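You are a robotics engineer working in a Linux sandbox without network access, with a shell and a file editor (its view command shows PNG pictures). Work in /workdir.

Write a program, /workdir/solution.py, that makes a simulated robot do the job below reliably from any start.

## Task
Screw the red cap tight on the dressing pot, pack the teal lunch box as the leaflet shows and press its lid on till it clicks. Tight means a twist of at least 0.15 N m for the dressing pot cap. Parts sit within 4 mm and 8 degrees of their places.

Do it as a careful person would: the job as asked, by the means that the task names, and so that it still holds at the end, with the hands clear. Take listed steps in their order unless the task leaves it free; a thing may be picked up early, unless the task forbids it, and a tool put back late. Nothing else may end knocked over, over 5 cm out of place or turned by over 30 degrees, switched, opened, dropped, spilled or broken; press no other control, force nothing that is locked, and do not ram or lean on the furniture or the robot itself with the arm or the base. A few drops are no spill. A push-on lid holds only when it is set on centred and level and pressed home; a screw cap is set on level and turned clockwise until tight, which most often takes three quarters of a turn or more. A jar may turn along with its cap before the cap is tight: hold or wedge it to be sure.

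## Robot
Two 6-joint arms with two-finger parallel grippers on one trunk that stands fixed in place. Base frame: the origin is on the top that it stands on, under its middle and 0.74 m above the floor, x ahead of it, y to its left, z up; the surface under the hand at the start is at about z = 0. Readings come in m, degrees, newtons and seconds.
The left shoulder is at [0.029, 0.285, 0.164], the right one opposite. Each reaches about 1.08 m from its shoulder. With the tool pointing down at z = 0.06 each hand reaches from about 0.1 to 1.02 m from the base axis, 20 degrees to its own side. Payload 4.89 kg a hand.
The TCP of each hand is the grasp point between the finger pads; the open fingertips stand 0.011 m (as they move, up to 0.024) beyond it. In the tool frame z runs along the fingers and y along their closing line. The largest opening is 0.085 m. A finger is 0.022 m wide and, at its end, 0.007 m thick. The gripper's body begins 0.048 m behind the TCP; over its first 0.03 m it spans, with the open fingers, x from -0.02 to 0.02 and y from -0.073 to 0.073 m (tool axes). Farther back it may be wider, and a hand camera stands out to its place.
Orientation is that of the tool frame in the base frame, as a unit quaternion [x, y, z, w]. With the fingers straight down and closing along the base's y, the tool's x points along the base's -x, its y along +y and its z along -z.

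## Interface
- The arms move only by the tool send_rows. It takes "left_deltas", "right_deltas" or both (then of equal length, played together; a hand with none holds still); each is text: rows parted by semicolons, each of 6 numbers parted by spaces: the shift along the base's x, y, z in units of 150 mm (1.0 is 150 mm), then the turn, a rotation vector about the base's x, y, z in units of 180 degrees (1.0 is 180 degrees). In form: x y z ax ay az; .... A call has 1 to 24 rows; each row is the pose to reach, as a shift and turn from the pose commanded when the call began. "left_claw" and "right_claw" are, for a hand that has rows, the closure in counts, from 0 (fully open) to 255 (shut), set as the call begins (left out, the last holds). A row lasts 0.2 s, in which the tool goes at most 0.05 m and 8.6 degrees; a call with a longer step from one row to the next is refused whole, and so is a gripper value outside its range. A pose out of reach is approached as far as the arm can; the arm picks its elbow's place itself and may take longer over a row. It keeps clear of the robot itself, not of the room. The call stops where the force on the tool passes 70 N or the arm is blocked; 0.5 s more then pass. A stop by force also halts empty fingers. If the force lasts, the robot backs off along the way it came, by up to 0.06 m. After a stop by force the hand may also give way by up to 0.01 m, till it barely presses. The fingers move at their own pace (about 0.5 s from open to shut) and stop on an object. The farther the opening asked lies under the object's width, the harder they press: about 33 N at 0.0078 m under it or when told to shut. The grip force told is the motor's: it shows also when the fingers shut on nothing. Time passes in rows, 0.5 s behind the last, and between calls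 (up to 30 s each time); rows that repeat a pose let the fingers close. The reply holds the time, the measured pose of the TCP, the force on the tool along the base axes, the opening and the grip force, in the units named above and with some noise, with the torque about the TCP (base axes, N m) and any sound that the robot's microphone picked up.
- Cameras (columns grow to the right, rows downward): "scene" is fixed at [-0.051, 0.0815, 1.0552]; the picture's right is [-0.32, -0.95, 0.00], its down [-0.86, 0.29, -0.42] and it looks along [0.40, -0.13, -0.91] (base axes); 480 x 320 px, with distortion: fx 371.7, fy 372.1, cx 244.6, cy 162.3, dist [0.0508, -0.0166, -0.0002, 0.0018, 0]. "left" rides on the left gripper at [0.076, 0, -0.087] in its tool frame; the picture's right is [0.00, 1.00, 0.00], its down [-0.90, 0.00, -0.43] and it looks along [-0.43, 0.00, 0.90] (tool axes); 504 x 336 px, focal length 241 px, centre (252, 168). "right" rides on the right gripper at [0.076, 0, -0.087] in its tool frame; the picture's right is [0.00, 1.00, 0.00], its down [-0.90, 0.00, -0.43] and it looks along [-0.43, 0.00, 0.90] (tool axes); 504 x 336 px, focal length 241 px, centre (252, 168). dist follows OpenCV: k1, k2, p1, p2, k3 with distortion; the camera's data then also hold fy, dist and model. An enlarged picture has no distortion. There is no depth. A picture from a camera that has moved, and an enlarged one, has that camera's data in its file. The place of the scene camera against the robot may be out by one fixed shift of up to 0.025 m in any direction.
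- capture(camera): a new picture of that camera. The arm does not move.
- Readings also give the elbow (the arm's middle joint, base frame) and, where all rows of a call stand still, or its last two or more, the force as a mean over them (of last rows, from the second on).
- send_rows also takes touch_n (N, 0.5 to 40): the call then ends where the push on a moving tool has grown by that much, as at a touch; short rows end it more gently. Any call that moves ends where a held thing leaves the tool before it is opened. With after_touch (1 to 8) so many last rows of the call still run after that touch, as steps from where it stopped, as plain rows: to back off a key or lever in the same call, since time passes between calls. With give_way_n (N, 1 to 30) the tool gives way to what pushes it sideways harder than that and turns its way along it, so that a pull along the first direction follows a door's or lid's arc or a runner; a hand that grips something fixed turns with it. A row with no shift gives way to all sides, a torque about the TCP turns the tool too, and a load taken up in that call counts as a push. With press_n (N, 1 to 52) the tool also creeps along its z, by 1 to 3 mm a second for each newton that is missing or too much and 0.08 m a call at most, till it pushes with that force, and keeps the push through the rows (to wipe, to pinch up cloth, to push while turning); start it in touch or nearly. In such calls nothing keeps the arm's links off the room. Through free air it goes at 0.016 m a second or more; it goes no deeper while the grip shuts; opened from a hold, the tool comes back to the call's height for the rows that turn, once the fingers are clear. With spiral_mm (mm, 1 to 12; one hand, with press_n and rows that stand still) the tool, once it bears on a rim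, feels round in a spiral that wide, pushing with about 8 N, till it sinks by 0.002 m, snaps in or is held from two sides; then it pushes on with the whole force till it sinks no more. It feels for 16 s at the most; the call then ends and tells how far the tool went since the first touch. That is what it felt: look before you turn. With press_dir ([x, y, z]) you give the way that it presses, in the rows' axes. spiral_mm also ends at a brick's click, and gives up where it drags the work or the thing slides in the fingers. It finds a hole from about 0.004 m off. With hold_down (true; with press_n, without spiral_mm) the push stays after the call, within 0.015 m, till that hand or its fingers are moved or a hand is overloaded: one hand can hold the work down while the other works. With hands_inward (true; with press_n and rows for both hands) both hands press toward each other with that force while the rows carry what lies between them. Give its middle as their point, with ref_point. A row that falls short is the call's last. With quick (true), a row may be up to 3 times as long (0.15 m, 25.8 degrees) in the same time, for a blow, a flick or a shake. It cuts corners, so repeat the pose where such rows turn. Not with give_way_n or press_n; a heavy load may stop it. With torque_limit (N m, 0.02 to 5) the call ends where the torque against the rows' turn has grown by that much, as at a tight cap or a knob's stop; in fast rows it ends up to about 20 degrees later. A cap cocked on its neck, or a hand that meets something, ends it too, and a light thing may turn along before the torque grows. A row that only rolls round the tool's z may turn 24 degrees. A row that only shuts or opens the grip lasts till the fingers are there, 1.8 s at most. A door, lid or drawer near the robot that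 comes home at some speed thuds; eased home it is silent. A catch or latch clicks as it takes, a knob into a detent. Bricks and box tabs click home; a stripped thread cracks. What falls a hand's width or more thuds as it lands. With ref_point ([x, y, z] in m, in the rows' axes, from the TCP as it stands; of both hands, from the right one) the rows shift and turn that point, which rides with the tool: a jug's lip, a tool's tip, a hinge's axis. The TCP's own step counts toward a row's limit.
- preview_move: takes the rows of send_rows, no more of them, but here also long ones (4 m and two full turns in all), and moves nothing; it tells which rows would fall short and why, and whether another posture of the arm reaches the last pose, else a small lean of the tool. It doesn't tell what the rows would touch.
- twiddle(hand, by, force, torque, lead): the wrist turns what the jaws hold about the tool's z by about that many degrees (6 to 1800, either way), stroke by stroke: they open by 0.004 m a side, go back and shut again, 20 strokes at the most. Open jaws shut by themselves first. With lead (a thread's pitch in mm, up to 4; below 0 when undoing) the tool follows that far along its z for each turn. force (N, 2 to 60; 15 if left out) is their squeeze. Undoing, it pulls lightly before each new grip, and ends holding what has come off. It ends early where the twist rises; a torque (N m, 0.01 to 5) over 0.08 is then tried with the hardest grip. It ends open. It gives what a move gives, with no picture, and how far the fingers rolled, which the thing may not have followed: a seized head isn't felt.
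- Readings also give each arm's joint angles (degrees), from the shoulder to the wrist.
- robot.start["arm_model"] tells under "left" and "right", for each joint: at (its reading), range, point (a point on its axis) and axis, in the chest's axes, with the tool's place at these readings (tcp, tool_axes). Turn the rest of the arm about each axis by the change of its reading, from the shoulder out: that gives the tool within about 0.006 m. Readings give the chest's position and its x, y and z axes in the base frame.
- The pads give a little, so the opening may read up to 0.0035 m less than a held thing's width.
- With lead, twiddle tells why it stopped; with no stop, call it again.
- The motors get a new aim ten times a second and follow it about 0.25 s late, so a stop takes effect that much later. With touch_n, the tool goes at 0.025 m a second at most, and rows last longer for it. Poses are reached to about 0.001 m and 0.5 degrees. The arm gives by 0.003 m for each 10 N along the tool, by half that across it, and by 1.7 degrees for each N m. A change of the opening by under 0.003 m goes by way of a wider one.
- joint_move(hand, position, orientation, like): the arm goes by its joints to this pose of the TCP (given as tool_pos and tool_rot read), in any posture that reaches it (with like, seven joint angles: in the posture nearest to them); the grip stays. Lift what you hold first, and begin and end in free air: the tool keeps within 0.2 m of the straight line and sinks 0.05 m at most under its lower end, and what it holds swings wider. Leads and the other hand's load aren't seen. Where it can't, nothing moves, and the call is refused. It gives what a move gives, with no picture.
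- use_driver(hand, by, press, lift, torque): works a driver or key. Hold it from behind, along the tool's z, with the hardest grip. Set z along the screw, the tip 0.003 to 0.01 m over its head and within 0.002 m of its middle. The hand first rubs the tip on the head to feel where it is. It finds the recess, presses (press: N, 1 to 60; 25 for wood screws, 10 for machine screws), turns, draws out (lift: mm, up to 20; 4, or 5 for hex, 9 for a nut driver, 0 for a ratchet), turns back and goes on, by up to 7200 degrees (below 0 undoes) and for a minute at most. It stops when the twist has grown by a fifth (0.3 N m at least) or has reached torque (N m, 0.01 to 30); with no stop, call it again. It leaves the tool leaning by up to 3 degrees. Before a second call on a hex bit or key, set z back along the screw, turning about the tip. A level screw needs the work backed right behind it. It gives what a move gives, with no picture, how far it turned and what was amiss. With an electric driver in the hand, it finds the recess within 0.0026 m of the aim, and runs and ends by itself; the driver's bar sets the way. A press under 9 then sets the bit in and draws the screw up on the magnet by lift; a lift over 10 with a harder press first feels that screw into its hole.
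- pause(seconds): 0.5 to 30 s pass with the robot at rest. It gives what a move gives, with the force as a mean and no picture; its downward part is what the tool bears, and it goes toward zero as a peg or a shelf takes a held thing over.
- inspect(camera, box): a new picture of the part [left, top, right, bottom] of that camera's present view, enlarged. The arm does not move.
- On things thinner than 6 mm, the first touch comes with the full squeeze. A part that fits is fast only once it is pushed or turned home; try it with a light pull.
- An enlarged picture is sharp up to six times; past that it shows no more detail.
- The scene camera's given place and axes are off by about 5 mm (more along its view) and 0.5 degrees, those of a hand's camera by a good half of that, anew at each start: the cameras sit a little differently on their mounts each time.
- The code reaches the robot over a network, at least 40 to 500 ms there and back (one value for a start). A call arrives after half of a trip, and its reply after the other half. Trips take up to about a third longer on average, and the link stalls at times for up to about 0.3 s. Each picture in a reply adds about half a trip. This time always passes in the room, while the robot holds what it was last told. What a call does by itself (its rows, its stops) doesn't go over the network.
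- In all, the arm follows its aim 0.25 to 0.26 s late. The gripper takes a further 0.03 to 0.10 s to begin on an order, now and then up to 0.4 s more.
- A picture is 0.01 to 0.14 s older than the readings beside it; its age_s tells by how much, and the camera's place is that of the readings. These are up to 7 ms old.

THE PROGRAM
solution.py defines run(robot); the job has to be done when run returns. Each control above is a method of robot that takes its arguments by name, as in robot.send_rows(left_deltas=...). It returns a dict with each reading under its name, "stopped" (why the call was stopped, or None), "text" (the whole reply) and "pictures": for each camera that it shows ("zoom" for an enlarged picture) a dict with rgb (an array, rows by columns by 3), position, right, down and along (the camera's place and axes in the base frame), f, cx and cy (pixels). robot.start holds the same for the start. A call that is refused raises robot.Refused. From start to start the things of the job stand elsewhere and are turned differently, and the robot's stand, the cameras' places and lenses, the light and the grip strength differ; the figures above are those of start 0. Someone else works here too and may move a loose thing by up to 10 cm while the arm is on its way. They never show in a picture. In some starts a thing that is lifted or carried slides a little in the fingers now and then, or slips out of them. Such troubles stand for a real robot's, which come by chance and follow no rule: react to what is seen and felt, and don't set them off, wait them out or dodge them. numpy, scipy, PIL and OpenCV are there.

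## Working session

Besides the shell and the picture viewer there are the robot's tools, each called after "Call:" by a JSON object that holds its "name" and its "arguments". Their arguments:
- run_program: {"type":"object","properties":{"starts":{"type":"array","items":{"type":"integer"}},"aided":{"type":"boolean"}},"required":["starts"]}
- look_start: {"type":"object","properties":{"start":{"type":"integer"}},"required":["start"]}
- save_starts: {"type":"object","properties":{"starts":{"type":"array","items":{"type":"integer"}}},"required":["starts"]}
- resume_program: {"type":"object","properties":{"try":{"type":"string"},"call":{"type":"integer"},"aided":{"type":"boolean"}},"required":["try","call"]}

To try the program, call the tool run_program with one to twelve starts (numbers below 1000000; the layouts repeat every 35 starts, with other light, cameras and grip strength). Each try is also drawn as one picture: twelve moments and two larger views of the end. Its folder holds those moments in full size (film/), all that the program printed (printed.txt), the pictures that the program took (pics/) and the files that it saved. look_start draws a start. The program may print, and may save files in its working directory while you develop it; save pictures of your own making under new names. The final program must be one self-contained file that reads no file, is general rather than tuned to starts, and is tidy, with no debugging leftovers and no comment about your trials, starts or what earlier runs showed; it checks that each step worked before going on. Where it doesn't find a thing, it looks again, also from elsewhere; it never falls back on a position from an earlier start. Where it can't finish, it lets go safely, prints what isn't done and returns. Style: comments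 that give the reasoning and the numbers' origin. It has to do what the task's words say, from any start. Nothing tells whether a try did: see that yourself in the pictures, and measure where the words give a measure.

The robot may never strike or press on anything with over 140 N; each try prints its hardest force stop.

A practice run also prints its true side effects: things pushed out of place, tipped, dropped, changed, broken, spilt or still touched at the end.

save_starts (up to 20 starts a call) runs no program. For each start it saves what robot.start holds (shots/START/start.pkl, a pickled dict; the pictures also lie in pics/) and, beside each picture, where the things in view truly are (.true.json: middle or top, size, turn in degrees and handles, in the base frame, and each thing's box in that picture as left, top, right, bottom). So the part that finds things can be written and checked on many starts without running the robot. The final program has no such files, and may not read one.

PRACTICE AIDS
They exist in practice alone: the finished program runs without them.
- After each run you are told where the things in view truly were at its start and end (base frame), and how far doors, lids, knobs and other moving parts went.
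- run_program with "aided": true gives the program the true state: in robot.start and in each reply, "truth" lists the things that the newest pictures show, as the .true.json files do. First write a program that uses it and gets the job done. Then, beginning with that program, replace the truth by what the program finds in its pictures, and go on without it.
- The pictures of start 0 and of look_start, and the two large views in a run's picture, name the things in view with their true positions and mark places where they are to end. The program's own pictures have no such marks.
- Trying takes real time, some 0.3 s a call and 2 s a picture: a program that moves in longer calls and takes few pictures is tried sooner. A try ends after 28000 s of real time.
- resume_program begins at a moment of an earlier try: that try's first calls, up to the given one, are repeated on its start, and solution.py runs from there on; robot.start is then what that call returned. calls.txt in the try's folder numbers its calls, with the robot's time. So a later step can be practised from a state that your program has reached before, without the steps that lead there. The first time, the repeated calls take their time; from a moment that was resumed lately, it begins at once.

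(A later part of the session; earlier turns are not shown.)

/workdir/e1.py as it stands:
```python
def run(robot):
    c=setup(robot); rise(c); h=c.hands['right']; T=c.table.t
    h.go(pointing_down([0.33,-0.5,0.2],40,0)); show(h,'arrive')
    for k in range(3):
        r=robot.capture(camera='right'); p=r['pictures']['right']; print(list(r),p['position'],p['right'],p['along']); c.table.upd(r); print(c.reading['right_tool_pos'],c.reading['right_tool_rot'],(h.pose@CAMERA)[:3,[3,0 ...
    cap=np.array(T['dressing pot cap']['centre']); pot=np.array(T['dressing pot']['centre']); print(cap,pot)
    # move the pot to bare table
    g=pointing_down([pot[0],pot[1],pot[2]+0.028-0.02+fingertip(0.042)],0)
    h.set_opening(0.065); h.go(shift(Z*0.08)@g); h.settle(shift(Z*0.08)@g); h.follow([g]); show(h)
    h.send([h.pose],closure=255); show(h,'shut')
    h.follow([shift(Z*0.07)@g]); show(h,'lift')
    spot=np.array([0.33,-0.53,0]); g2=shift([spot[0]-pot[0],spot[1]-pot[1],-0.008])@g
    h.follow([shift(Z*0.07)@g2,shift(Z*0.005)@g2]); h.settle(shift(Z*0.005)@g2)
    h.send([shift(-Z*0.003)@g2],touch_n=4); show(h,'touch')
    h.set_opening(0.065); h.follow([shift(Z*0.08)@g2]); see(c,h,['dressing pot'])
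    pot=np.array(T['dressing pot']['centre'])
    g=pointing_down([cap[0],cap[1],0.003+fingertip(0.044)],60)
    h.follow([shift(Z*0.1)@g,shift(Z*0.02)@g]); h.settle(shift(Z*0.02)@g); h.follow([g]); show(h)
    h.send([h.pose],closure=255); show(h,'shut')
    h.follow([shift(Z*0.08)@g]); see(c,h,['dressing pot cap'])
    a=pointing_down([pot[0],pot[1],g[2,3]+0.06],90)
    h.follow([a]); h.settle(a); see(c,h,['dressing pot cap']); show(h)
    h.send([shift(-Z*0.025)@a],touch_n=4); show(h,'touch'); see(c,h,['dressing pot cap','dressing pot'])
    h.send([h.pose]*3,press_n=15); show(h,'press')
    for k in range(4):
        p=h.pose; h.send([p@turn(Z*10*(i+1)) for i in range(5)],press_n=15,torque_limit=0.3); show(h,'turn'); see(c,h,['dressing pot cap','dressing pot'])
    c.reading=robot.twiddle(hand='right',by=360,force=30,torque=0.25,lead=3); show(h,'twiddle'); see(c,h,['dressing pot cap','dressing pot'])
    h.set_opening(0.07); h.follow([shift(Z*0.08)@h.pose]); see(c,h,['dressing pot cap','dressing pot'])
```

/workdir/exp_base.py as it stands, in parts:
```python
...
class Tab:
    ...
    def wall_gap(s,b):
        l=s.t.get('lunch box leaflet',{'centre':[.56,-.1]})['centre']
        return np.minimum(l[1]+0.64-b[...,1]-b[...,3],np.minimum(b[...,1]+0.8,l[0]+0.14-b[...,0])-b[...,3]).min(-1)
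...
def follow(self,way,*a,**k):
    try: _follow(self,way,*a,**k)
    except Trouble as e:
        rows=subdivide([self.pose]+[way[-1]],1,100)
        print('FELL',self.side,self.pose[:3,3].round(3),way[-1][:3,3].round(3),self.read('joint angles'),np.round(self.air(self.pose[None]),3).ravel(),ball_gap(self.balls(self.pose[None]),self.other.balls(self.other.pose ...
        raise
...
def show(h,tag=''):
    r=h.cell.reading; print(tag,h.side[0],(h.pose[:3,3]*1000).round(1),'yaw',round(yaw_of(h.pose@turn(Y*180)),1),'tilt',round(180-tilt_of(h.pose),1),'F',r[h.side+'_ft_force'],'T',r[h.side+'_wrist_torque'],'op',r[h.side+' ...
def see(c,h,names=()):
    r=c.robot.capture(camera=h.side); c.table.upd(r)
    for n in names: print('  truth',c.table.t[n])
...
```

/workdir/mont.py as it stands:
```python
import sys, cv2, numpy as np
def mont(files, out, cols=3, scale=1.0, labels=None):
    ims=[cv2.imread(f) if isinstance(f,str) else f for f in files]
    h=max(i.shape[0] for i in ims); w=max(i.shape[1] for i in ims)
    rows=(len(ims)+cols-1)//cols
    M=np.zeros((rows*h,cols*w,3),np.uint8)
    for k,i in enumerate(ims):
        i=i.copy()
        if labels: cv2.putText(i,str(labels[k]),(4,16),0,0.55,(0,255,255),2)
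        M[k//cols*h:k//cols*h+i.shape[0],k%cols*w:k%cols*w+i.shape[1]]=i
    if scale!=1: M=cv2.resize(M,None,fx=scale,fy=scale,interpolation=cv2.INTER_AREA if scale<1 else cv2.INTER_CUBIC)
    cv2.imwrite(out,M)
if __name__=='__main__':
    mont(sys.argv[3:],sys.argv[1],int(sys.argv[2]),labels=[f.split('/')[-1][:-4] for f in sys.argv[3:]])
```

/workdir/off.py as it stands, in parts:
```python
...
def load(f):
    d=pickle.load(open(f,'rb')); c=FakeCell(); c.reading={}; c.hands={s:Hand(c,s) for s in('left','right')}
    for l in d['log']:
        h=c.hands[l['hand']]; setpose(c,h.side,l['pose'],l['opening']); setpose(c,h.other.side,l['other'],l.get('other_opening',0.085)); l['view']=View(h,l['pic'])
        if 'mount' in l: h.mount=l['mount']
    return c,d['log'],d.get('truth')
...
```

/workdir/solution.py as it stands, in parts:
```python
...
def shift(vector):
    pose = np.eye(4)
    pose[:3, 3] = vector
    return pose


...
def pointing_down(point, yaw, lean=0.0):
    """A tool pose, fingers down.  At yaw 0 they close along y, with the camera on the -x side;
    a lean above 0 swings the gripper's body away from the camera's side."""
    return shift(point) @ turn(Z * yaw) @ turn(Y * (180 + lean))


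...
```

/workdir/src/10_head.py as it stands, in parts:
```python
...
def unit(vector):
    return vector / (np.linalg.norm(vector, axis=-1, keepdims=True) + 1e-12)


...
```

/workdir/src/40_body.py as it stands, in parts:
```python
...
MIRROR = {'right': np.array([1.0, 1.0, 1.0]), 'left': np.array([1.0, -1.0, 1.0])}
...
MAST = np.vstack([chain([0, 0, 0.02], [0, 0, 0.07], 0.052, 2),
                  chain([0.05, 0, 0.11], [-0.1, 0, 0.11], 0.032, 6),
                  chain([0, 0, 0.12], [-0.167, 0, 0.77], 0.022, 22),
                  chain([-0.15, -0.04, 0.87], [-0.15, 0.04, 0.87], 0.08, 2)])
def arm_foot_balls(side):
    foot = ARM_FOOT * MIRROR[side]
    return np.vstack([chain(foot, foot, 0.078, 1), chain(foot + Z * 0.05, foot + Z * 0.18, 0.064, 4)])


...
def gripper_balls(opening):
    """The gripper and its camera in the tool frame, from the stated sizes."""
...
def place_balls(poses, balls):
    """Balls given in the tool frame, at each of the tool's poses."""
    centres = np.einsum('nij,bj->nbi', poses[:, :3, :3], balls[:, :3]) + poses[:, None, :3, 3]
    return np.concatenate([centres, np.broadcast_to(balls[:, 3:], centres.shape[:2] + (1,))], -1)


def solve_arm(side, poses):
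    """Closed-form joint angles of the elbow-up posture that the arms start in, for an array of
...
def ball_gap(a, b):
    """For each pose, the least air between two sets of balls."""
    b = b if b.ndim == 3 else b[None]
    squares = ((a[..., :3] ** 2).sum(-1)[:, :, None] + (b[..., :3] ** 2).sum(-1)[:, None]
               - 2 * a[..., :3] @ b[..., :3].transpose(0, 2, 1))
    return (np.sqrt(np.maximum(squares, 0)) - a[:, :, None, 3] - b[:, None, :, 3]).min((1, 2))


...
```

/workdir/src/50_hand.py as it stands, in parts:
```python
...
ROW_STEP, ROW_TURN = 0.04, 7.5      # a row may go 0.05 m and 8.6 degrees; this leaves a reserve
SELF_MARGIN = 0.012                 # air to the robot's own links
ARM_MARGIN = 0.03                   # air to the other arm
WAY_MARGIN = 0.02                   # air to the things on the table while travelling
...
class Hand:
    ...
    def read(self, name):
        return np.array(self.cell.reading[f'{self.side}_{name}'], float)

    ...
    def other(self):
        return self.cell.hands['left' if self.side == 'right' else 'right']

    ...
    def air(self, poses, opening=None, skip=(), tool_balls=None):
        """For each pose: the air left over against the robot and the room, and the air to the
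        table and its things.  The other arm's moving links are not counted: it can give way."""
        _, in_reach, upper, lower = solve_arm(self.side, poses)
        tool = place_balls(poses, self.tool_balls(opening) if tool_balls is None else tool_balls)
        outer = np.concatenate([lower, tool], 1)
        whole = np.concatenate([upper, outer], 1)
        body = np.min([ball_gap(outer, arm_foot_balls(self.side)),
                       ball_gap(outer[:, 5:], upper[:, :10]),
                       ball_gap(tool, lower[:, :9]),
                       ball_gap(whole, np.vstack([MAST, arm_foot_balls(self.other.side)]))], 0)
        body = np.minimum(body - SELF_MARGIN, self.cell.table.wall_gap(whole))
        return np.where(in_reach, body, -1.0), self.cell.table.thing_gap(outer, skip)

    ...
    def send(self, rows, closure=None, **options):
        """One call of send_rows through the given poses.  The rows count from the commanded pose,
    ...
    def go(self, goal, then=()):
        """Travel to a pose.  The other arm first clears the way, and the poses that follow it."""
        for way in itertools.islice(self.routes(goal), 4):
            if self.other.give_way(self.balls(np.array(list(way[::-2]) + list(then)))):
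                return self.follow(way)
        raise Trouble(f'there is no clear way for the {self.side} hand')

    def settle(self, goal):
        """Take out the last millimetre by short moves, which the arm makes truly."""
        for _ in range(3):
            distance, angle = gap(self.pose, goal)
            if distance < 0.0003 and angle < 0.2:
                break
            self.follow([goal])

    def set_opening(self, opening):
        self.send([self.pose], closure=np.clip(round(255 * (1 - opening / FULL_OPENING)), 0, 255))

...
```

```bash
cd /workdir && cat > t_self.py <<'EOF'
exec(open('off.py').read())
import re
np.set_printoptions(linewidth=200,suppress=True)
R=[]
for f in glob.glob('runs/012_*/prev.pkl'):
    d=pickle.load(open(f,'rb'))
    for o in d['out']:
        m=re.findall(r"row (\d): ([^;]*); short by ([\d.]+) m and ([\d.]+) deg",o['text'])
        if not m: R.append((o['kind'],'free',o['B'],o['A'],o['B'])); continue
        if m[0][0]!='3': continue
        P=o['B'].copy(); P[:3,3]+=unit(o['A'][:3,3]-o['B'][:3,3])*float(m[0][2]); R.append((o['kind'],m[0][1],P,o['A'],o['B']))
import collections; print(collections.Counter((r[0],r[1]) for r in R))
pickle.dump(R,open('data/self.pkl','wb'))
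R=[r for r in R if 'body' in r[1]]
P=np.array([r[2] for r in R]); ang,ok,up,lo=solve_arm('right',P); tool=place_balls(P,gripper_balls(0.085))
G={'foot':arm_foot_balls('right'),'sh':up[:,:3],'upper':up[:,3:13],'mast':MAST,'fore':lo[:,:8],'w1':lo[:,8:12],'w2':lo[:,12:16],'w3':lo[:,16:],'body':tool[:,:3],'cam':tool[:,3:5],'fing':tool[:,5:],'elbow':up[:,13:]}
pairs=[(a,b) for a in('w1','w2','w3','body','cam','fing') for b in('foot','sh','upper','mast') if (a,b)!=('w1','upper')]+[(a,'fore') for a in('body','cam','fing')]+[(a,'mast') for a in('fore','upper','elbow')]+[('w1','upper')]
g=np.array([ball_gap(G[a],G[b]) for a,b in pairs]).T*1000
for k,p in enumerate(pairs):
    s=g.argmin(1)==k
    if s.sum(): print(p,s.sum(),np.percentile(g[s,k],[0,10,50,90,100]).round(0))
print(np.histogram(g.min(1),np.arange(-40,100,10)))
big=g.min(1)>35
for i in np.where(big)[0][:40]: print(R[i][0],P[i,:3,3].round(3),ang[i].round(0),pairs[g[i].argmin()],g[i].min().round())
EOF
python t_self.py
```

```text
Counter({(np.str_('in'), "the arm would meet the robot's body"): 372, (np.str_('down'), "the arm would meet the robot's body"): 265, (np.str_('mast'), "the arm would meet the robot's body"): 136, (np.str_('in'), "the arm can't take that pose from this posture"): 109, (np.str_('down'), 'free'): 52, (np.str_('in'), 'free'): 24, (np.str_('in'), 'joint 6 at its end (1 is at the shoulder)'): 24, (np.str_('mast'), 'free'): 20, (np.str_('mast'), 'the arm would meet the other arm'): 17, (np.str_('mast'), 'joint 6 at its end (1 is at the shoulder)'): 13})
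('w1', 'foot') 4 [32. 32. 33. 33. 33.]
('w1', 'mast') 1 [-7. -7. -7. -7. -7.]
('w2', 'upper') 139 [17. 22. 27. 31. 33.]
('w2', 'mast') 1 [-11. -11. -11. -11. -11.]
('w3', 'mast') 6 [-8. -8. -5. -1.  0.]
('body', 'sh') 1 [43. 43. 43. 43. 43.]
('body', 'mast') 11 [-40. -38. -18.   7.  12.]
('cam', 'foot') 5 [14. 15. 17. 29. 35.]
('cam', 'sh') 87 [-5.  8. 13. 22. 29.]
('cam', 'mast') 36 [-30. -17. -12.  -7.  -5.]
('fing', 'foot') 29 [14. 16. 24. 39. 44.]
('fing', 'sh') 242 [ 6. 15. 23. 30. 38.]
('fing', 'upper') 11 [-6. -2. 24. 25. 25.]
('fing', 'mast') 80 [-37. -27.  -5.   2.   3.]
('cam', 'fore') 6 [-13.  -5.  14.  22.  23.]
('elbow', 'mast') 114 [-61. -46. -17.  16.  32.]
(array([ 27,  25,  56,  69,  62, 148, 301,  60,   4,   0,   0,   0,   0]), array([-40, -30, -20, -10,   0,  10,  20,  30,  40,  50,  60,  70,  80,  90]))
in [ 0.136 -0.292  0.059] [  6.   9. 140.  83.  93.  -7.] ('fing', 'foot') 43.0
in [ 0.233 -0.328  0.09 ] [ -15.  -53.  156.  103.   90. -147.] ('fing', 'sh') 35.0
in [ 0.168 -0.319  0.056] [ 29. -10. 147. 102. 114. 114.] ('fing', 'foot') 44.0
in [ 0.174 -0.322  0.046] [   7.  -19.  152.  104.  102. -144.] ('fing', 'foot') 41.0
in [ 0.271 -0.375  0.094] [ -26.  -45.  154.  109.   90. -100.] ('fing', 'sh') 36.0
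in [ 0.199 -0.282  0.14 ] [ 16. -70. 158. 109. 100. 137.] ('fing', 'sh') 38.0
in [ 0.242 -0.355  0.118] [ -24.  -56.  152.   96.   90. -165.] ('body', 'sh') 43.0
in [ 0.201 -0.424  0.04 ] [-19.  -3. 146. 101. 112. -69.] ('fing', 'foot') 39.0
in [ 0.181 -0.218  0.127] [  20.  -60.  156.  111.   86. -107.] ('fing', 'sh') 37.0
```

```bash
cd /workdir && python - <<'EOF'
s=open('src/50_hand.py').read()
s=s.replace("""SELF_MARGIN = 0.012                 # air to the robot's own links
""","""# The robot refuses poses nearer to its own links than about this (found with preview_move).
SELF_MARGIN, MAST_MARGIN = 0.036, 0.014
""")
s=s.replace("""        body = np.min([ball_gap(outer, arm_foot_balls(self.side)),
                       ball_gap(outer[:, 5:], upper[:, :10]),
                       ball_gap(tool, lower[:, :9]),
                       ball_gap(whole, np.vstack([MAST, arm_foot_balls(self.other.side)]))], 0)
        body = np.minimum(body - SELF_MARGIN, self.cell.table.wall_gap(whole))
""","""        own = np.min([ball_gap(outer, np.vstack([arm_foot_balls(side) for side in MIRROR])),
                      ball_gap(outer[:, 12:], upper[:, :13]), ball_gap(upper, MAST)], 0)
        near = np.minimum(ball_gap(outer, MAST), ball_gap(tool, lower[:, :8]) - 0.01)
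        body = np.min([own - SELF_MARGIN, near - MAST_MARGIN, self.cell.table.wall_gap(whole)], 0)
""")
open('src/50_hand.py','w').write(s)
EOF
cat > t_self2.py <<'EOF'
exec(open('off.py').read())
exec(open('exp_base.py').read())
R=pickle.load(open('data/self.pkl','rb'))
c,L,tr=load('data/c1.pkl'); c.table=Tab(); c.table.wall_gap=lambda b:np.ones(len(b)); h=c.hands['right']
for why in set(r[1] for r in R):
    P=np.array([r[2] for r in R if r[1]==why]); b,_=h.air(P,0.085); print(why,len(P),(b>0).sum(),np.percentile(b[b>-1]*1000,[5,50,90,99,100]).round() if (b>-1).any() else '')
P=np.array([r[2] for r in R if 'body' in r[1]]); ang,ok,up,lo=solve_arm('right',P); g=ball_gap(up,MAST)*1000
o=np.argsort(g)
for i in o[:130:3]: print(P[i,:3,3].round(2),ang[i].round(),g[i].round(), (h.air(P[i:i+1],0.085)[0]*1000).round())
EOF
python t_self2.py
```

```text
the arm would meet the robot's body 773 7 [-52. -15.  -6.  -1.   8.]
free 96 53 [-16.   5.  62.  71.  74.]
the arm would meet the other arm 17 13 [-11.  63.  84.  89.  89.]
the arm can't take that pose from this posture 109 0 
joint 6 at its end (1 is at the shoulder) 37 0 
[ 0.2  -0.38  0.27] [-57. -69. 129.  60.  90.  -1.] -61.0 [-1000.]
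[ 0.22 -0.41  0.24] [ -54.  -64.  135.   71.   90. -144.] -56.0 [-92.]
[ 0.21 -0.41  0.28] [-61. -66. 129.  63.  90. 102.] -48.0 [-1000.]
[ 0.2  -0.39  0.32] [ -55.  -63.  121.   58.   90. -122.] -47.0 [-1000.]
[ 0.23 -0.44  0.17] [-59. -65. 145.  81.  90.  -4.] -45.0 [-81.]
[ 0.21 -0.44  0.25] [-58. -65. 134.  73.  94.  97.] -44.0 [-80.]
[ 0.26 -0.36  0.17] [-48. -63. 145.  77.  76. -50.] -41.0 [-77.]
[ 0.23 -0.41  0.24] [-48. -61. 135.  74.  90.  67.] -39.0 [-75.]
[ 0.22 -0.38  0.28] [-61. -63. 126.  56.  85.  29.] -36.0 [-1000.]
[ 0.25 -0.42  0.33] [-59. -62. 122.  68.  85. -50.] -34.0 [-1000.]
[ 0.2  -0.39  0.34] [-57. -61. 118.  57.  90.  69.] -33.0 [-1000.]
[ 0.12 -0.4   0.32] [-61. -63. 121.  48. 108. -53.] -31.0 [-1000.]
[ 0.2  -0.44  0.36] [-59. -61. 118.  65.  95.  24.] -31.0 [-1000.]
[ 0.25 -0.43  0.13] [-47. -57. 150.  93.  90. -34.] -28.0 [-64.]
[ 0.25 -0.44  0.21] [-53. -57. 138.  81.  90. -84.] -26.0 [-62.]
[ 0.24 -0.42  0.15] [-46. -57. 147.  88.  92.  -4.] -25.0 [-61.]
[ 0.21 -0.41  0.35] [-61. -60. 117.  57.  90. -62.] -23.0 [-1000.]
[ 0.21 -0.42  0.32] [-61. -60. 121.  62.  90. 106.] -21.0 [-57.]
[ 0.25 -0.45  0.18] [-52. -55. 142.  87.  90.  83.] -20.0 [-56.]
[ 0.19 -0.44  0.33] [-60. -58. 120.  61.  98. -93.] -16.0 [-52.]
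[ 0.23 -0.42  0.12] [ -43.  -56.  150.   91.   95. -169.] -15.0 [-51.]
[ 0.2  -0.4   0.39] [-60. -57. 109.  52.  90. -97.] -12.0 [-1000.]
[ 0.26 -0.44  0.11] [-47. -52. 152. 100.  90.  52.] -10.0 [-46.]
[ 0.2  -0.44  0.38] [ -61.  -57.  113.   61.   95. -144.] -8.0 [-1000.]
[ 0.2  -0.44  0.31] [-63. -57. 122.  60.  95.  74.] -4.0 [-40.]
[ 0.18 -0.38  0.36] [-61. -56. 112.  44.  92.   1.] -3.0 [-1000.]
[ 0.27 -0.44  0.12] [-47. -50. 151. 101.  90.  64.] -0.0 [-36.]
[ 0.25 -0.39  0.33] [-73. -57. 118.  47.  76.  90.] 2.0 [-34.]
[ 0.14 -0.34  0.36] [ -64.  -55.  112.   31.   96. -167.] 4.0 [-1000.]
[ 0.19 -0.41  0.23] [-39. -55. 133.  69. 100. -71.] 6.0 [-30.]
[ 0.32 -0.3   0.14] [ -42.  -49.  150.   88.   57. -156.] 9.0 [-27.]
[ 0.23 -0.38  0.23] [-39. -61. 136.  75.  90.  49.] 10.0 [-26.]
[ 0.21 -0.44  0.39] [-68. -54. 111.  56.  90. -22.] 11.0 [-25.]
[ 0.23 -0.44  0.3 ] [-67. -54. 122.  60.  86. -78.] 13.0 [-23.]
[ 0.2  -0.44  0.31] [-70. -54. 122.  56.  92. -74.] 16.0 [-20.]
[ 0.27 -0.45  0.1 ] [-47. -47. 154. 107.  90.  82.] 17.0 [-19.]
[ 0.26 -0.41  0.16] [-37. -53. 145.  92.  90.  73.] 19.0 [-17.]
[ 0.28 -0.4   0.13] [-45. -46. 148.  93.  82.  39.] 21.0 [-15.]
[ 0.3  -0.33  0.19] [-38. -64. 146.  90.  69.  56.] 22.0 [-16.]
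[ 0.24 -0.43  0.23] [-61. -51. 132.  67.  86. -72.] 25.0 [-15.]
[ 0.26 -0.36  0.17] [-36. -50. 142.  83.  81. -73.] 26.0 [-17.]
[ 0.26 -0.45  0.07] [-48. -45. 159. 113.  90. -52.] 27.0 [-18.]
[ 0.25 -0.43  0.19] [-48. -45. 137.  79.  89. -63.] 31.0 [-9.]
[ 0.25 -0.42  0.12] [-37. -46. 149.  98.  93.  22.] 31.0 [-21.]
```

```bash
cd /workdir && python - <<'EOF'
s=open('src/50_hand.py').read()
s=s.replace("""        own = np.min([ball_gap(outer, np.vstack([arm_foot_balls(side) for side in MIRROR])),
                      ball_gap(outer[:, 12:], upper[:, :13]), ball_gap(upper, MAST)], 0)
        near = np.minimum(ball_gap(outer, MAST), ball_gap(tool, lower[:, :8]) - 0.01)
""","""        own = np.minimum(ball_gap(outer, np.vstack([arm_foot_balls(side) for side in MIRROR])),
                         ball_gap(outer[:, 12:], upper[:, :13]))
        near = np.minimum(ball_gap(whole, MAST), ball_gap(tool, lower[:, :8]) - 0.01)
""")
open('src/50_hand.py','w').write(s)
s=open('e1.py').read()
a=s.index("    h.go(pointing_down([0.33,-0.5,0.2]"); b=s.index("    pot=np.array(T['dressing pot']['centre'])\n    g=pointing_down([cap")
s=s[:a]+"""    cap=np.array(T['dressing pot cap']['centre']); pot=np.array(T['dressing pot']['centre']); print(cap,pot)
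    h.set_opening(0.065)
    G=np.array([pointing_down(pot+[0,0,0.01],y,l)@shift(-Z*0.01) for l in(-20,20,-35,35) for y in range(-180,180,15)])
    ok=np.minimum(h.air(G,skip=('dressing pot',))[0],h.air(G@shift(-Z*0.06))[0]); print(ok.max()); g=G[np.argmax(np.where(h.air(G,skip=('dressing pot',))[1]>0.003,ok,-1))]
    h.go(g@shift(-Z*0.06)); h.settle(g@shift(-Z*0.06)); h.follow([g]); show(h)
    h.send([h.pose],closure=255); show(h,'shut')
    h.follow([shift(Z*0.07)@g]); show(h,'lift')
    spot=np.array([0.32,-0.53,0]); g2=shift([spot[0]-pot[0],spot[1]-pot[1],-0.008])@g
    h.go(shift(Z*0.07)@g2); h.follow([shift(Z*0.005)@g2]); h.settle(shift(Z*0.005)@g2)
    h.send([shift(-Z*0.003)@g2],touch_n=4); show(h,'touch')
    h.set_opening(0.065); h.follow([shift(Z*0.08)@g2]); see(c,h,['dressing pot'])
"""+s[b:]
s=s.replace("h.follow([shift(Z*0.1)@g,shift(Z*0.02)@g]);","h.go(shift(Z*0.06)@g); h.follow([shift(Z*0.02)@g]);")
open('e1.py','w').write(s)
EOF
cat src/*.py exp_base.py e1.py > solution.py
```

```text
(no output)
```

Call:
{"name": "run_program", "arguments": {"starts": [16], "aided": true}}

```text
start 16: the program crashed; ended at 22 s after 16 calls; force stops 0; side effects: lb pot is still touched; picture: runs/013_start16/film.png
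truly, at the start (base frame, m): teal lunch box middle [0.373, -0.055, 0.033], turned -109.0 degrees; ice brick middle [0.177, 0.103, 0.013], turned -125.0 degrees; salad tub middle [0.446, 0.305, 0.027], turned 94.0 degrees; chickpea tub middle [0.147, -0.081, 0.028], turned -18.0 degrees; dressing pot middle [0.235, -0.36, 0.036], turned -32.0 degrees; lunch fork middle [0.292, 0.239, 0.02], turned -80.0 degrees; dressing pot cap middle [0.406, -0.488, 0.007], turned 83.0 degrees; lunch box lid middle [0.396, -0.315, 0.026], turned -90.0 degrees; lunch box leaflet middle [0.61, -0.053, 0.133], turned -92.0 degrees; grey lunch box board middle [0.356, -0.315, 0.004], turned -90.0 degrees
truly, at the end (base frame, m): teal lunch box middle [0.373, -0.055, 0.033], turned -109.0 degrees; ice brick middle [0.177, 0.103, 0.013], turned -125.0 degrees; salad tub middle [0.446, 0.305, 0.027], turned 94.0 degrees; chickpea tub middle [0.147, -0.081, 0.028], turned -18.0 degrees; dressing pot middle [0.229, -0.284, 0.029], turned 124.0 degrees; lunch fork middle [0.292, 0.239, 0.02], turned -80.0 degrees; lunch box lid middle [0.396, -0.315, 0.026], turned -90.0 degrees; grey lunch box board middle [0.356, -0.315, 0.004], turned -90.0 degrees; white lunch box board middle [0.316, 0.243, 0.008], turned -80.0 degrees
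[ 0.406 -0.488  0.007] [ 0.235 -0.36   0.036]
0.06617559103784912
 r [ 241.7 -360.2   55. ] yaw -165.0 tilt 34.9 F [-0.9, -0.5, 0.0] T [-0.01, 0.01, -0.02] op 0.0649 0.0 t 18.5  ["right joints allow a turn about the tool's z of: [10.0, -330.0]"]
shut r [ 242.1 -360.    55.5] yaw -164.9 tilt 35.0 F [0.7, -0.1, 0.8] T [0.0, 0.0, 0.01] op 0.0419 28.7 t 20.1  ["right joints allow a turn about the tool's z of: [10.0, -330.0]"]
lift r [ 239.9 -357.9  121.5] yaw -165.0 tilt 35.0 F [-0.4, -0.1, -0.3] T [-0.02, -0.01, -0.03] op 0.031 0.1 t 21.3  ["right joints allow a turn about the tool's z of: [10.0, -330.0]"]
FELL right [ 0.241 -0.359  0.122] [ 0.326 -0.529  0.116] [ -6.8 -16.4   0.  136.7  87.  102.4 161.9] [0.062 0.033] [0.412] ['time: 22.3', "right joints allow a turn about the tool's z of: [10.0, -330.0]", 'stopped in row 2 (right hand): the held thing left the tool; the commanded pose is now the measured one']
Traceback (most recent call last):
  File "solution.py", line 811, in run
    h.go(shift(Z*0.07)@g2); h.follow([shift(Z*0.005)@g2]); h.settle(shift(Z*0.005)@g2)
    ~~~~^^^^^^^^^^^^^^^^^^
  File "solution.py", line 700, in go
    return self.follow(way)
           ~~~~~~~~~~~^^^^^
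  File "solution.py", line 780, in follow
    try: _follow(self,way,*a,**k)
         ~~~~~~~^^^^^^^^^^^^^^^^^
  File "solution.py", line 694, in follow
    raise Trouble(f'the {self.side} hand did not get through: {stopped or "it fell short"}')
<run_path>.Trouble: the right hand did not get through: stopped in row 2 (right hand): the held thing left the tool; the commanded pose is now the measured one
```

View /workdir/runs/013_start16/film.png

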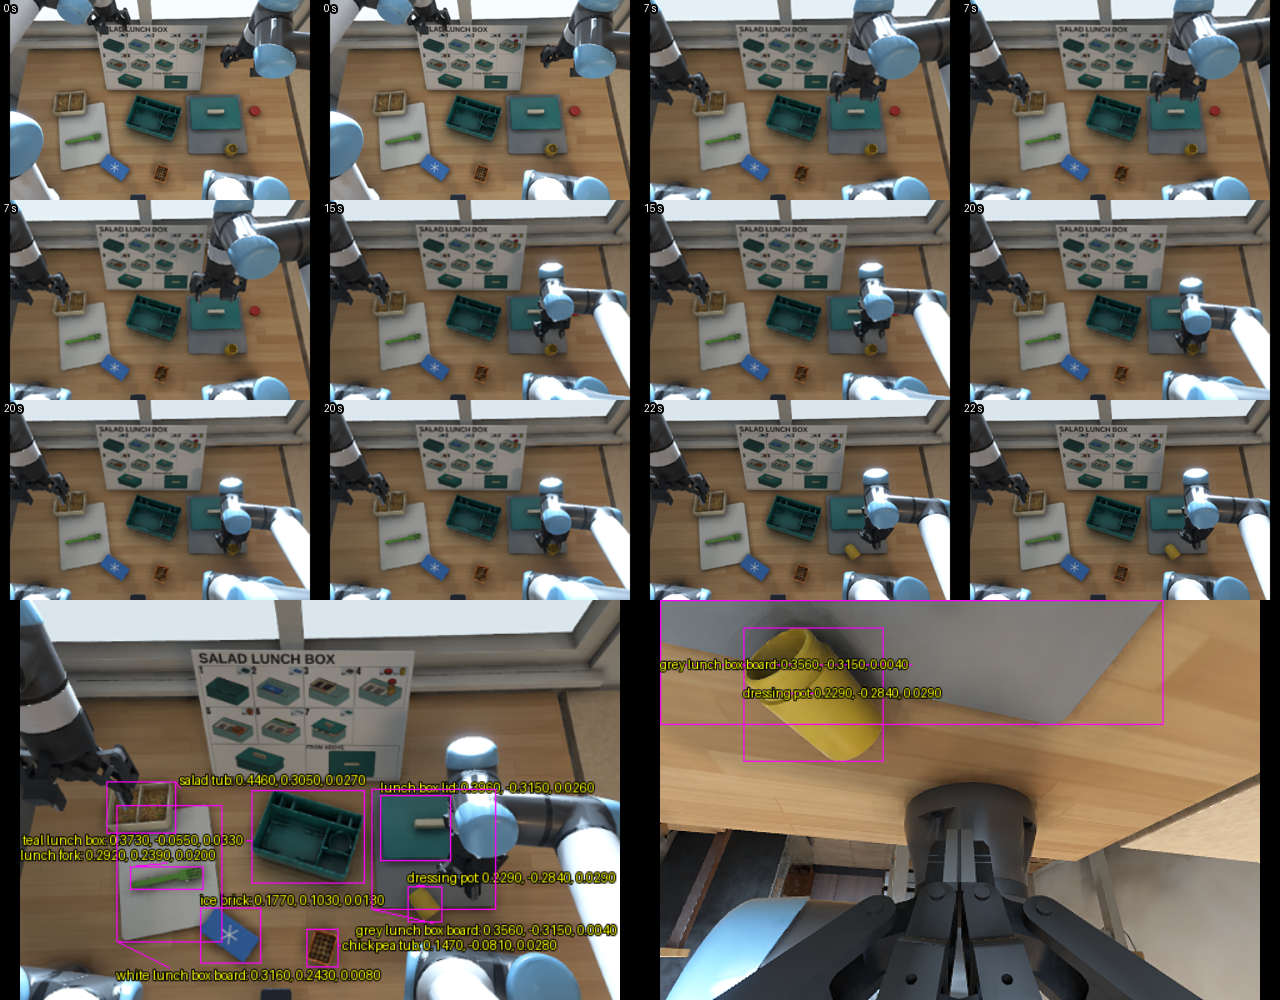

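```bash
cd /workdir && cat runs/013_start16/calls.txt | cut -c1-200; ls runs/013_start16/film
```

```text
1 1.1 s send_rows
2 2.0 s send_rows
3 4.7 s send_rows
4 4.9 s capture
5 6.7 s send_rows
6 6.9 s capture
7 8.2 s send_rows
8 11.4 s send_rows
9 14.5 s send_rows
10 15.4 s send_rows
11 16.4 s send_rows
12 17.3 s send_rows
13 18.5 s send_rows
14 20.1 s send_rows
15 21.3 s send_rows
16 22.3 s send_rows
00_0s.png
01_0s.png
02_7s.png
03_7s.png
04_7s.png
05_15s.png
06_15s.png
07_20s.png
08_20s.png
09_20s.png
10_22s.png
11_22s.png
```

```bash
cd /workdir && sed -i 's/pointing_down(pot+\[0,0,0.01\],y,l)@shift(-Z\*0.01) for l in(-20,20,-35,35)/pointing_down(pot+[0,0,0.005],y,l)@shift(-Z*0.003) for l in(-20,20)/' e1.py && cat src/*.py exp_base.py e1.py > solution.py
```

```text
(no output)
```

Call:
{"name": "run_program", "arguments": {"starts": [16,51], "aided": true}}

```text
start 16: the program crashed; ended at 22 s after 15 calls; force stops 0; side effects: none; picture: runs/014_start16/film.png
truly, at the start (base frame, m): teal lunch box middle [0.373, -0.055, 0.033], turned -109.0 degrees; ice brick middle [0.177, 0.103, 0.013], turned -125.0 degrees; salad tub middle [0.446, 0.305, 0.027], turned 94.0 degrees; chickpea tub middle [0.147, -0.081, 0.028], turned -18.0 degrees; dressing pot middle [0.235, -0.36, 0.036], turned -32.0 degrees; lunch fork middle [0.292, 0.239, 0.02], turned -80.0 degrees; dressing pot cap middle [0.406, -0.488, 0.007], turned 83.0 degrees; lunch box lid middle [0.396, -0.315, 0.026], turned -90.0 degrees; lunch box leaflet middle [0.61, -0.053, 0.133], turned -92.0 degrees; grey lunch box board middle [0.356, -0.315, 0.004], turned -90.0 degrees
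truly, at the end (base frame, m): teal lunch box middle [0.373, -0.055, 0.033], turned -109.0 degrees; ice brick middle [0.177, 0.103, 0.013], turned -125.0 degrees; salad tub middle [0.446, 0.305, 0.027], turned 94.0 degrees; chickpea tub middle [0.147, -0.081, 0.028], turned -18.0 degrees; dressing pot middle [0.255, -0.304, 0.029], turned -19.0 degrees; lunch fork middle [0.292, 0.239, 0.02], turned -80.0 degrees; lunch box lid middle [0.396, -0.315, 0.026], turned -90.0 degrees; grey lunch box board middle [0.356, -0.315, 0.004], turned -90.0 degrees; white lunch box board middle [0.316, 0.243, 0.008], turned -80.0 degrees
[ 0.406 -0.488  0.007] [ 0.235 -0.36   0.036]
0.029219919705739512
 r [ 237.4 -361.8   44.8] yaw -179.9 tilt 20.2 F [0.0, 0.0, -0.5] T [-0.01, 0.02, -0.01] op 0.0652 0.1 t 18.5  ["right joints allow a turn about the tool's z of: [10.0, -330.0]"]
shut r [ 237.3 -361.8   44.5] yaw -179.8 tilt 20.0 F [0.5, -0.1, 0.8] T [0.01, 0.0, 0.01] op 0.0419 28.6 t 20.1  ["right joints allow a turn about the tool's z of: [10.0, -330.0]"]
FELL right [ 0.236 -0.36   0.112] [ 0.236 -0.36   0.114] [-17.6 -32.4   0.  144.9  93.3  95.5 163.4] [0.041 0.023] [0.368] ['time: 22.2', "right joints allow a turn about the tool's z of: [10.0, -330.0]", 'stopped in row 2 (right hand): the held thing left the tool; the commanded pose is now the measured one']
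Traceback (most recent call last):
  File "solution.py", line 809, in run
    h.follow([shift(Z*0.07)@g]); show(h,'lift')
    ~~~~~~~~^^^^^^^^^^^^^^^^^^^
  File "solution.py", line 780, in follow
    try: _follow(self,way,*a,**k)
         ~~~~~~~^^^^^^^^^^^^^^^^^
  File "solution.py", line 694, in follow
    raise Trouble(f'the {self.side} hand did not get through: {stopped or "it fell short"}')
<run_path>.Trouble: the right hand did not get through: stopped in row 2 (right hand): the held thing left the tool; the commanded pose is now the measured one

start 51: the program ran to its end; ended at 83 s after 55 calls; force stops 0; side effects: none; picture: runs/014_start51/film.png
truly, at the start (base frame, m): teal lunch box middle [0.373, -0.055, 0.033], turned -109.0 degrees; ice brick middle [0.177, 0.103, 0.013], turned -125.0 degrees; salad tub middle [0.446, 0.305, 0.027], turned 94.0 degrees; chickpea tub middle [0.147, -0.081, 0.028], turned -18.0 degrees; dressing pot middle [0.235, -0.36, 0.036], turned -32.0 degrees; lunch fork middle [0.292, 0.239, 0.02], turned -80.0 degrees; dressing pot cap middle [0.406, -0.488, 0.007], turned 83.0 degrees; lunch box lid middle [0.396, -0.315, 0.026], turned -90.0 degrees; lunch box leaflet middle [0.61, -0.053, 0.133], turned -92.0 degrees; white lunch box board middle [0.315, 0.243, 0.008], turned -80.0 degrees
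truly, at the end (base frame, m): teal lunch box middle [0.373, -0.055, 0.033], turned -109.0 degrees; ice brick middle [0.177, 0.103, 0.013], turned -125.0 degrees; salad tub middle [0.446, 0.305, 0.027], turned 94.0 degrees; chickpea tub middle [0.147, -0.081, 0.028], turned -18.0 degrees; dressing pot middle [0.322, -0.527, 0.028], turned 136.0 degrees; lunch fork middle [0.292, 0.239, 0.02], turned -80.0 degrees; dressing pot cap middle [0.318, -0.474, 0.007], turned 78.0 degrees; lunch box lid middle [0.396, -0.315, 0.026], turned -90.0 degrees; grey lunch box board middle [0.356, -0.315, 0.004], turned -90.0 degrees; white lunch box board middle [0.315, 0.243, 0.008], turned -80.0 degrees
w': 78.0, 'tilt': 0, 'foot_top_z': [0.0, 0.014]}
  truth {'name': 'dressing pot', 'centre': [0.32, -0.529, 0.028], 'size': [0.042, 0.042, 0.056], 'yaw': -80.0, 'tilt': 0, 'foot_top_z': [0.0, 0.056]}
turn r [ 321.3 -529.3   67.8] yaw -9.9 tilt 0.4 F [1.1, -1.1, 14.6] T [-0.01, 0.15, 0.09] op 0.0 19.3 t 70.4  ["right joints allow a turn about the tool's z of: [210.0, -130.0]"]
  truth {'name': 'dressing pot cap', 'centre': [0.318, -0.474, 0.007], 'size': [0.044, 0.044, 0.014], 'yaw': 78.0, 'tilt': 0, 'foot_top_z': [0.0, 0.014]}
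  truth {'name': 'dressing pot', 'centre': [0.321, -0.528, 0.028], 'size': [0.042, 0.042, 0.056], 'yaw': -127.0, 'tilt': 0, 'foot_top_z': [0.0, 0.056]}
turn r [ 321.1 -528.8   67.8] yaw -59.3 tilt 0.3 F [-3.1, -0.4, 17.1] T [0.17, 0.15, 0.12] op 0.0 19.0 t 73.0  ["right joints allow a turn about the tool's z of: [160.0, -180.0]"]
  truth {'name': 'dressing pot cap', 'centre': [0.318, -0.474, 0.007], 'size': [0.044, 0.044, 0.014], 'yaw': 78.0, 'tilt': 0, 'foot_top_z': [0.0, 0.014]}
  truth {'name': 'dressing pot', 'centre': [0.322, -0.528, 0.028], 'size': [0.042, 0.042, 0.056], 'yaw': -176.0, 'tilt': 0, 'foot_top_z': [0.0, 0.056]}
turn r [ 321.  -528.7   67.8] yaw -109.6 tilt 0.9 F [-0.4, -1.2, 13.3] T [0.07, 0.06, 0.07] op 0.0 19.3 t 75.6  ["right joints allow a turn about the tool's z of: [110.0, -230.0]"]
  truth {'name': 'dressing pot cap', 'centre': [0.318, -0.474, 0.007], 'size': [0.044, 0.044, 0.014], 'yaw': 78.0, 'tilt': 0, 'foot_top_z': [0.0, 0.014]}
  truth {'name': 'dressing pot', 'centre': [0.323, -0.529, 0.028], 'size': [0.042, 0.042, 0.056], 'yaw': 135.0, 'tilt': 0, 'foot_top_z': [0.0, 0.056]}
twiddle r [ 319.8 -528.3   67.8] yaw -109.7 tilt 0.9 F [0.1, 0.3, 0.2] T [-0.01, 0.02, 0.01] op 0.0 21.6 t 78.7 the jaws are shut, and hold nothing ['fingers rolled: 0.0', 'strokes: 0', 'stopped: the jaws are shut, and hold nothing']
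  truth {'name': 'dressing pot cap', 'centre': [0.318, -0.474, 0.007], 'size': [0.044, 0.044, 0.014], 'yaw': 78.0, 'tilt': 0, 'foot_top_z': [0.0, 0.014]}
  truth {'name': 'dressing pot', 'centre': [0.322, -0.528, 0.028], 'size': [0.042, 0.042, 0.056], 'yaw': 134.0, 'tilt': 0, 'foot_top_z': [0.0, 0.056]}
  truth {'name': 'dressing pot cap', 'centre': [0.318, -0.474, 0.007], 'size': [0.044, 0.044, 0.014], 'yaw': 78.0, 'tilt': 0, 'foot_top_z': [0.0, 0.014]}
  truth {'name': 'dressing pot', 'centre': [0.322, -0.527, 0.028], 'size': [0.042, 0.042, 0.056], 'yaw': 136.0, 'tilt': 0, 'foot_top_z': [0.0, 0.056]}
```

```bash
cd /workdir && cut -c1-230 runs/014_start51/printed.txt | head -24
```

```text
[ 0.406 -0.488  0.007] [ 0.235 -0.36   0.036]
0.029219919705739512
 r [ 236.4 -363.4   43.1] yaw -179.9 tilt 20.1 F [-1.0, 0.4, 0.2] T [0.0, -0.02, -0.01] op 0.0649 0.1 t 23.0  ["right joints allow a turn about the tool's z of: [10.0, -330.0]"]
shut r [ 236.5 -363.2   43.3] yaw -179.9 tilt 20.0 F [-0.2, 0.3, -1.0] T [0.04, -0.02, 0.0] op 0.0419 28.5 t 24.9  ["right joints allow a turn about the tool's z of: [10.0, -330.0]"]
lift r [ 235.8 -358.9  115.7] yaw 180.0 tilt 20.0 F [-0.2, -0.4, -0.5] T [0.0, -0.02, -0.01] op 0.0419 28.8 t 26.2  ["right joints allow a turn about the tool's z of: [10.0, -340.0]"]
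touch r [ 320.3 -529.3   35.5] yaw -179.9 tilt 20.0 F [0.3, 0.7, 1.0] T [0.0, -0.01, -0.01] op 0.0419 28.4 t 34.7 stopped in row 1 (right hand): the force on the tool changed by as much as was asked; the commanded pose now lies on
  truth {'name': 'dressing pot', 'centre': [0.319, -0.529, 0.028], 'size': [0.042, 0.042, 0.056], 'yaw': -31.0, 'tilt': 0, 'foot_top_z': [0.0, 0.056]}
 r [ 405.9 -486.1   24.2] yaw 60.0 tilt 0.1 F [0.0, -0.8, -0.3] T [0.04, 0.03, 0.01] op 0.0648 0.0 t 52.2  ["right joints allow a turn about the tool's z of: [260.0, -80.0]"]
shut r [ 405.9 -486.2   24.4] yaw 60.0 tilt 0.1 F [-0.4, 0.2, 0.7] T [0.0, 0.01, 0.03] op 0.0 21.4 t 53.8  ["right joints allow a turn about the tool's z of: [260.0, -80.0]"]
  truth {'name': 'dressing pot cap', 'centre': [0.318, -0.474, 0.007], 'size': [0.044, 0.044, 0.014], 'yaw': 78.0, 'tilt': 0, 'foot_top_z': [0.0, 0.014]}
  truth {'name': 'dressing pot cap', 'centre': [0.318, -0.474, 0.007], 'size': [0.044, 0.044, 0.014], 'yaw': 78.0, 'tilt': 0, 'foot_top_z': [0.0, 0.014]}
 r [ 318.8 -529.    85.2] yaw 89.8 tilt 0.2 F [0.7, 0.1, -0.2] T [0.01, -0.01, 0.01] op 0.0 21.3 t 61.0  ["right joints allow a turn about the tool's z of: [310.0, -30.0]"]
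touch r [ 320.7 -527.6   67.6] yaw 89.8 tilt 0.2 F [0.3, -0.2, -0.4] T [-0.01, 0.02, -0.02] op 0.0 21.8 t 63.7 stopped in row 1 (right hand): the force on the tool changed by as much as was asked; the commanded pose now lies on th
  truth {'name': 'dressing pot cap', 'centre': [0.318, -0.474, 0.007], 'size': [0.044, 0.044, 0.014], 'yaw': 78.0, 'tilt': 0, 'foot_top_z': [0.0, 0.014]}
  truth {'name': 'dressing pot', 'centre': [0.32, -0.529, 0.028], 'size': [0.042, 0.042, 0.056], 'yaw': -30.0, 'tilt': 0, 'foot_top_z': [0.0, 0.056]}
press r [ 320.7 -527.7   67.6] yaw 89.9 tilt 0.2 F [-0.2, 1.8, 14.3] T [0.02, 0.04, -0.02] op 0.0 19.4 t 65.9  ["right joints allow a turn about the tool's z of: [310.0, -30.0]"]
turn r [ 320.9 -528.5   67.9] yaw 40.4 tilt 0.2 F [-2.7, -0.4, 13.2] T [0.05, 0.03, 0.05] op 0.0 18.6 t 67.8  ["right joints allow a turn about the tool's z of: [260.0, -80.0]"]
  truth {'name': 'dressing pot cap', 'centre': [0.318, -0.474, 0.007], 'size': [0.044, 0.044, 0.014], 'yaw': 78.0, 'tilt': 0, 'foot_top_z': [0.0, 0.014]}
  truth {'name': 'dressing pot', 'centre': [0.32, -0.529, 0.028], 'size': [0.042, 0.042, 0.056], 'yaw': -80.0, 'tilt': 0, 'foot_top_z': [0.0, 0.056]}
turn r [ 321.3 -529.3   67.8] yaw -9.9 tilt 0.4 F [1.1, -1.1, 14.6] T [-0.01, 0.15, 0.09] op 0.0 19.3 t 70.4  ["right joints allow a turn about the tool's z of: [210.0, -130.0]"]
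  truth {'name': 'dressing pot cap', 'centre': [0.318, -0.474, 0.007], 'size': [0.044, 0.044, 0.014], 'yaw': 78.0, 'tilt': 0, 'foot_top_z': [0.0, 0.014]}
  truth {'name': 'dressing pot', 'centre': [0.321, -0.528, 0.028], 'size': [0.042, 0.042, 0.056], 'yaw': -127.0, 'tilt': 0, 'foot_top_z': [0.0, 0.056]}
turn r [ 321.1 -528.8   67.8] yaw -59.3 tilt 0.3 F [-3.1, -0.4, 17.1] T [0.17, 0.15, 0.12] op 0.0 19.0 t 73.0  ["right joints allow a turn about the tool's z of: [160.0, -180.0]"]
  truth {'name': 'dressing pot cap', 'centre': [0.318, -0.474, 0.007], 'size': [0.044, 0.044, 0.014], 'yaw': 78.0, 'tilt': 0, 'foot_top_z': [0.0, 0.014]}
```

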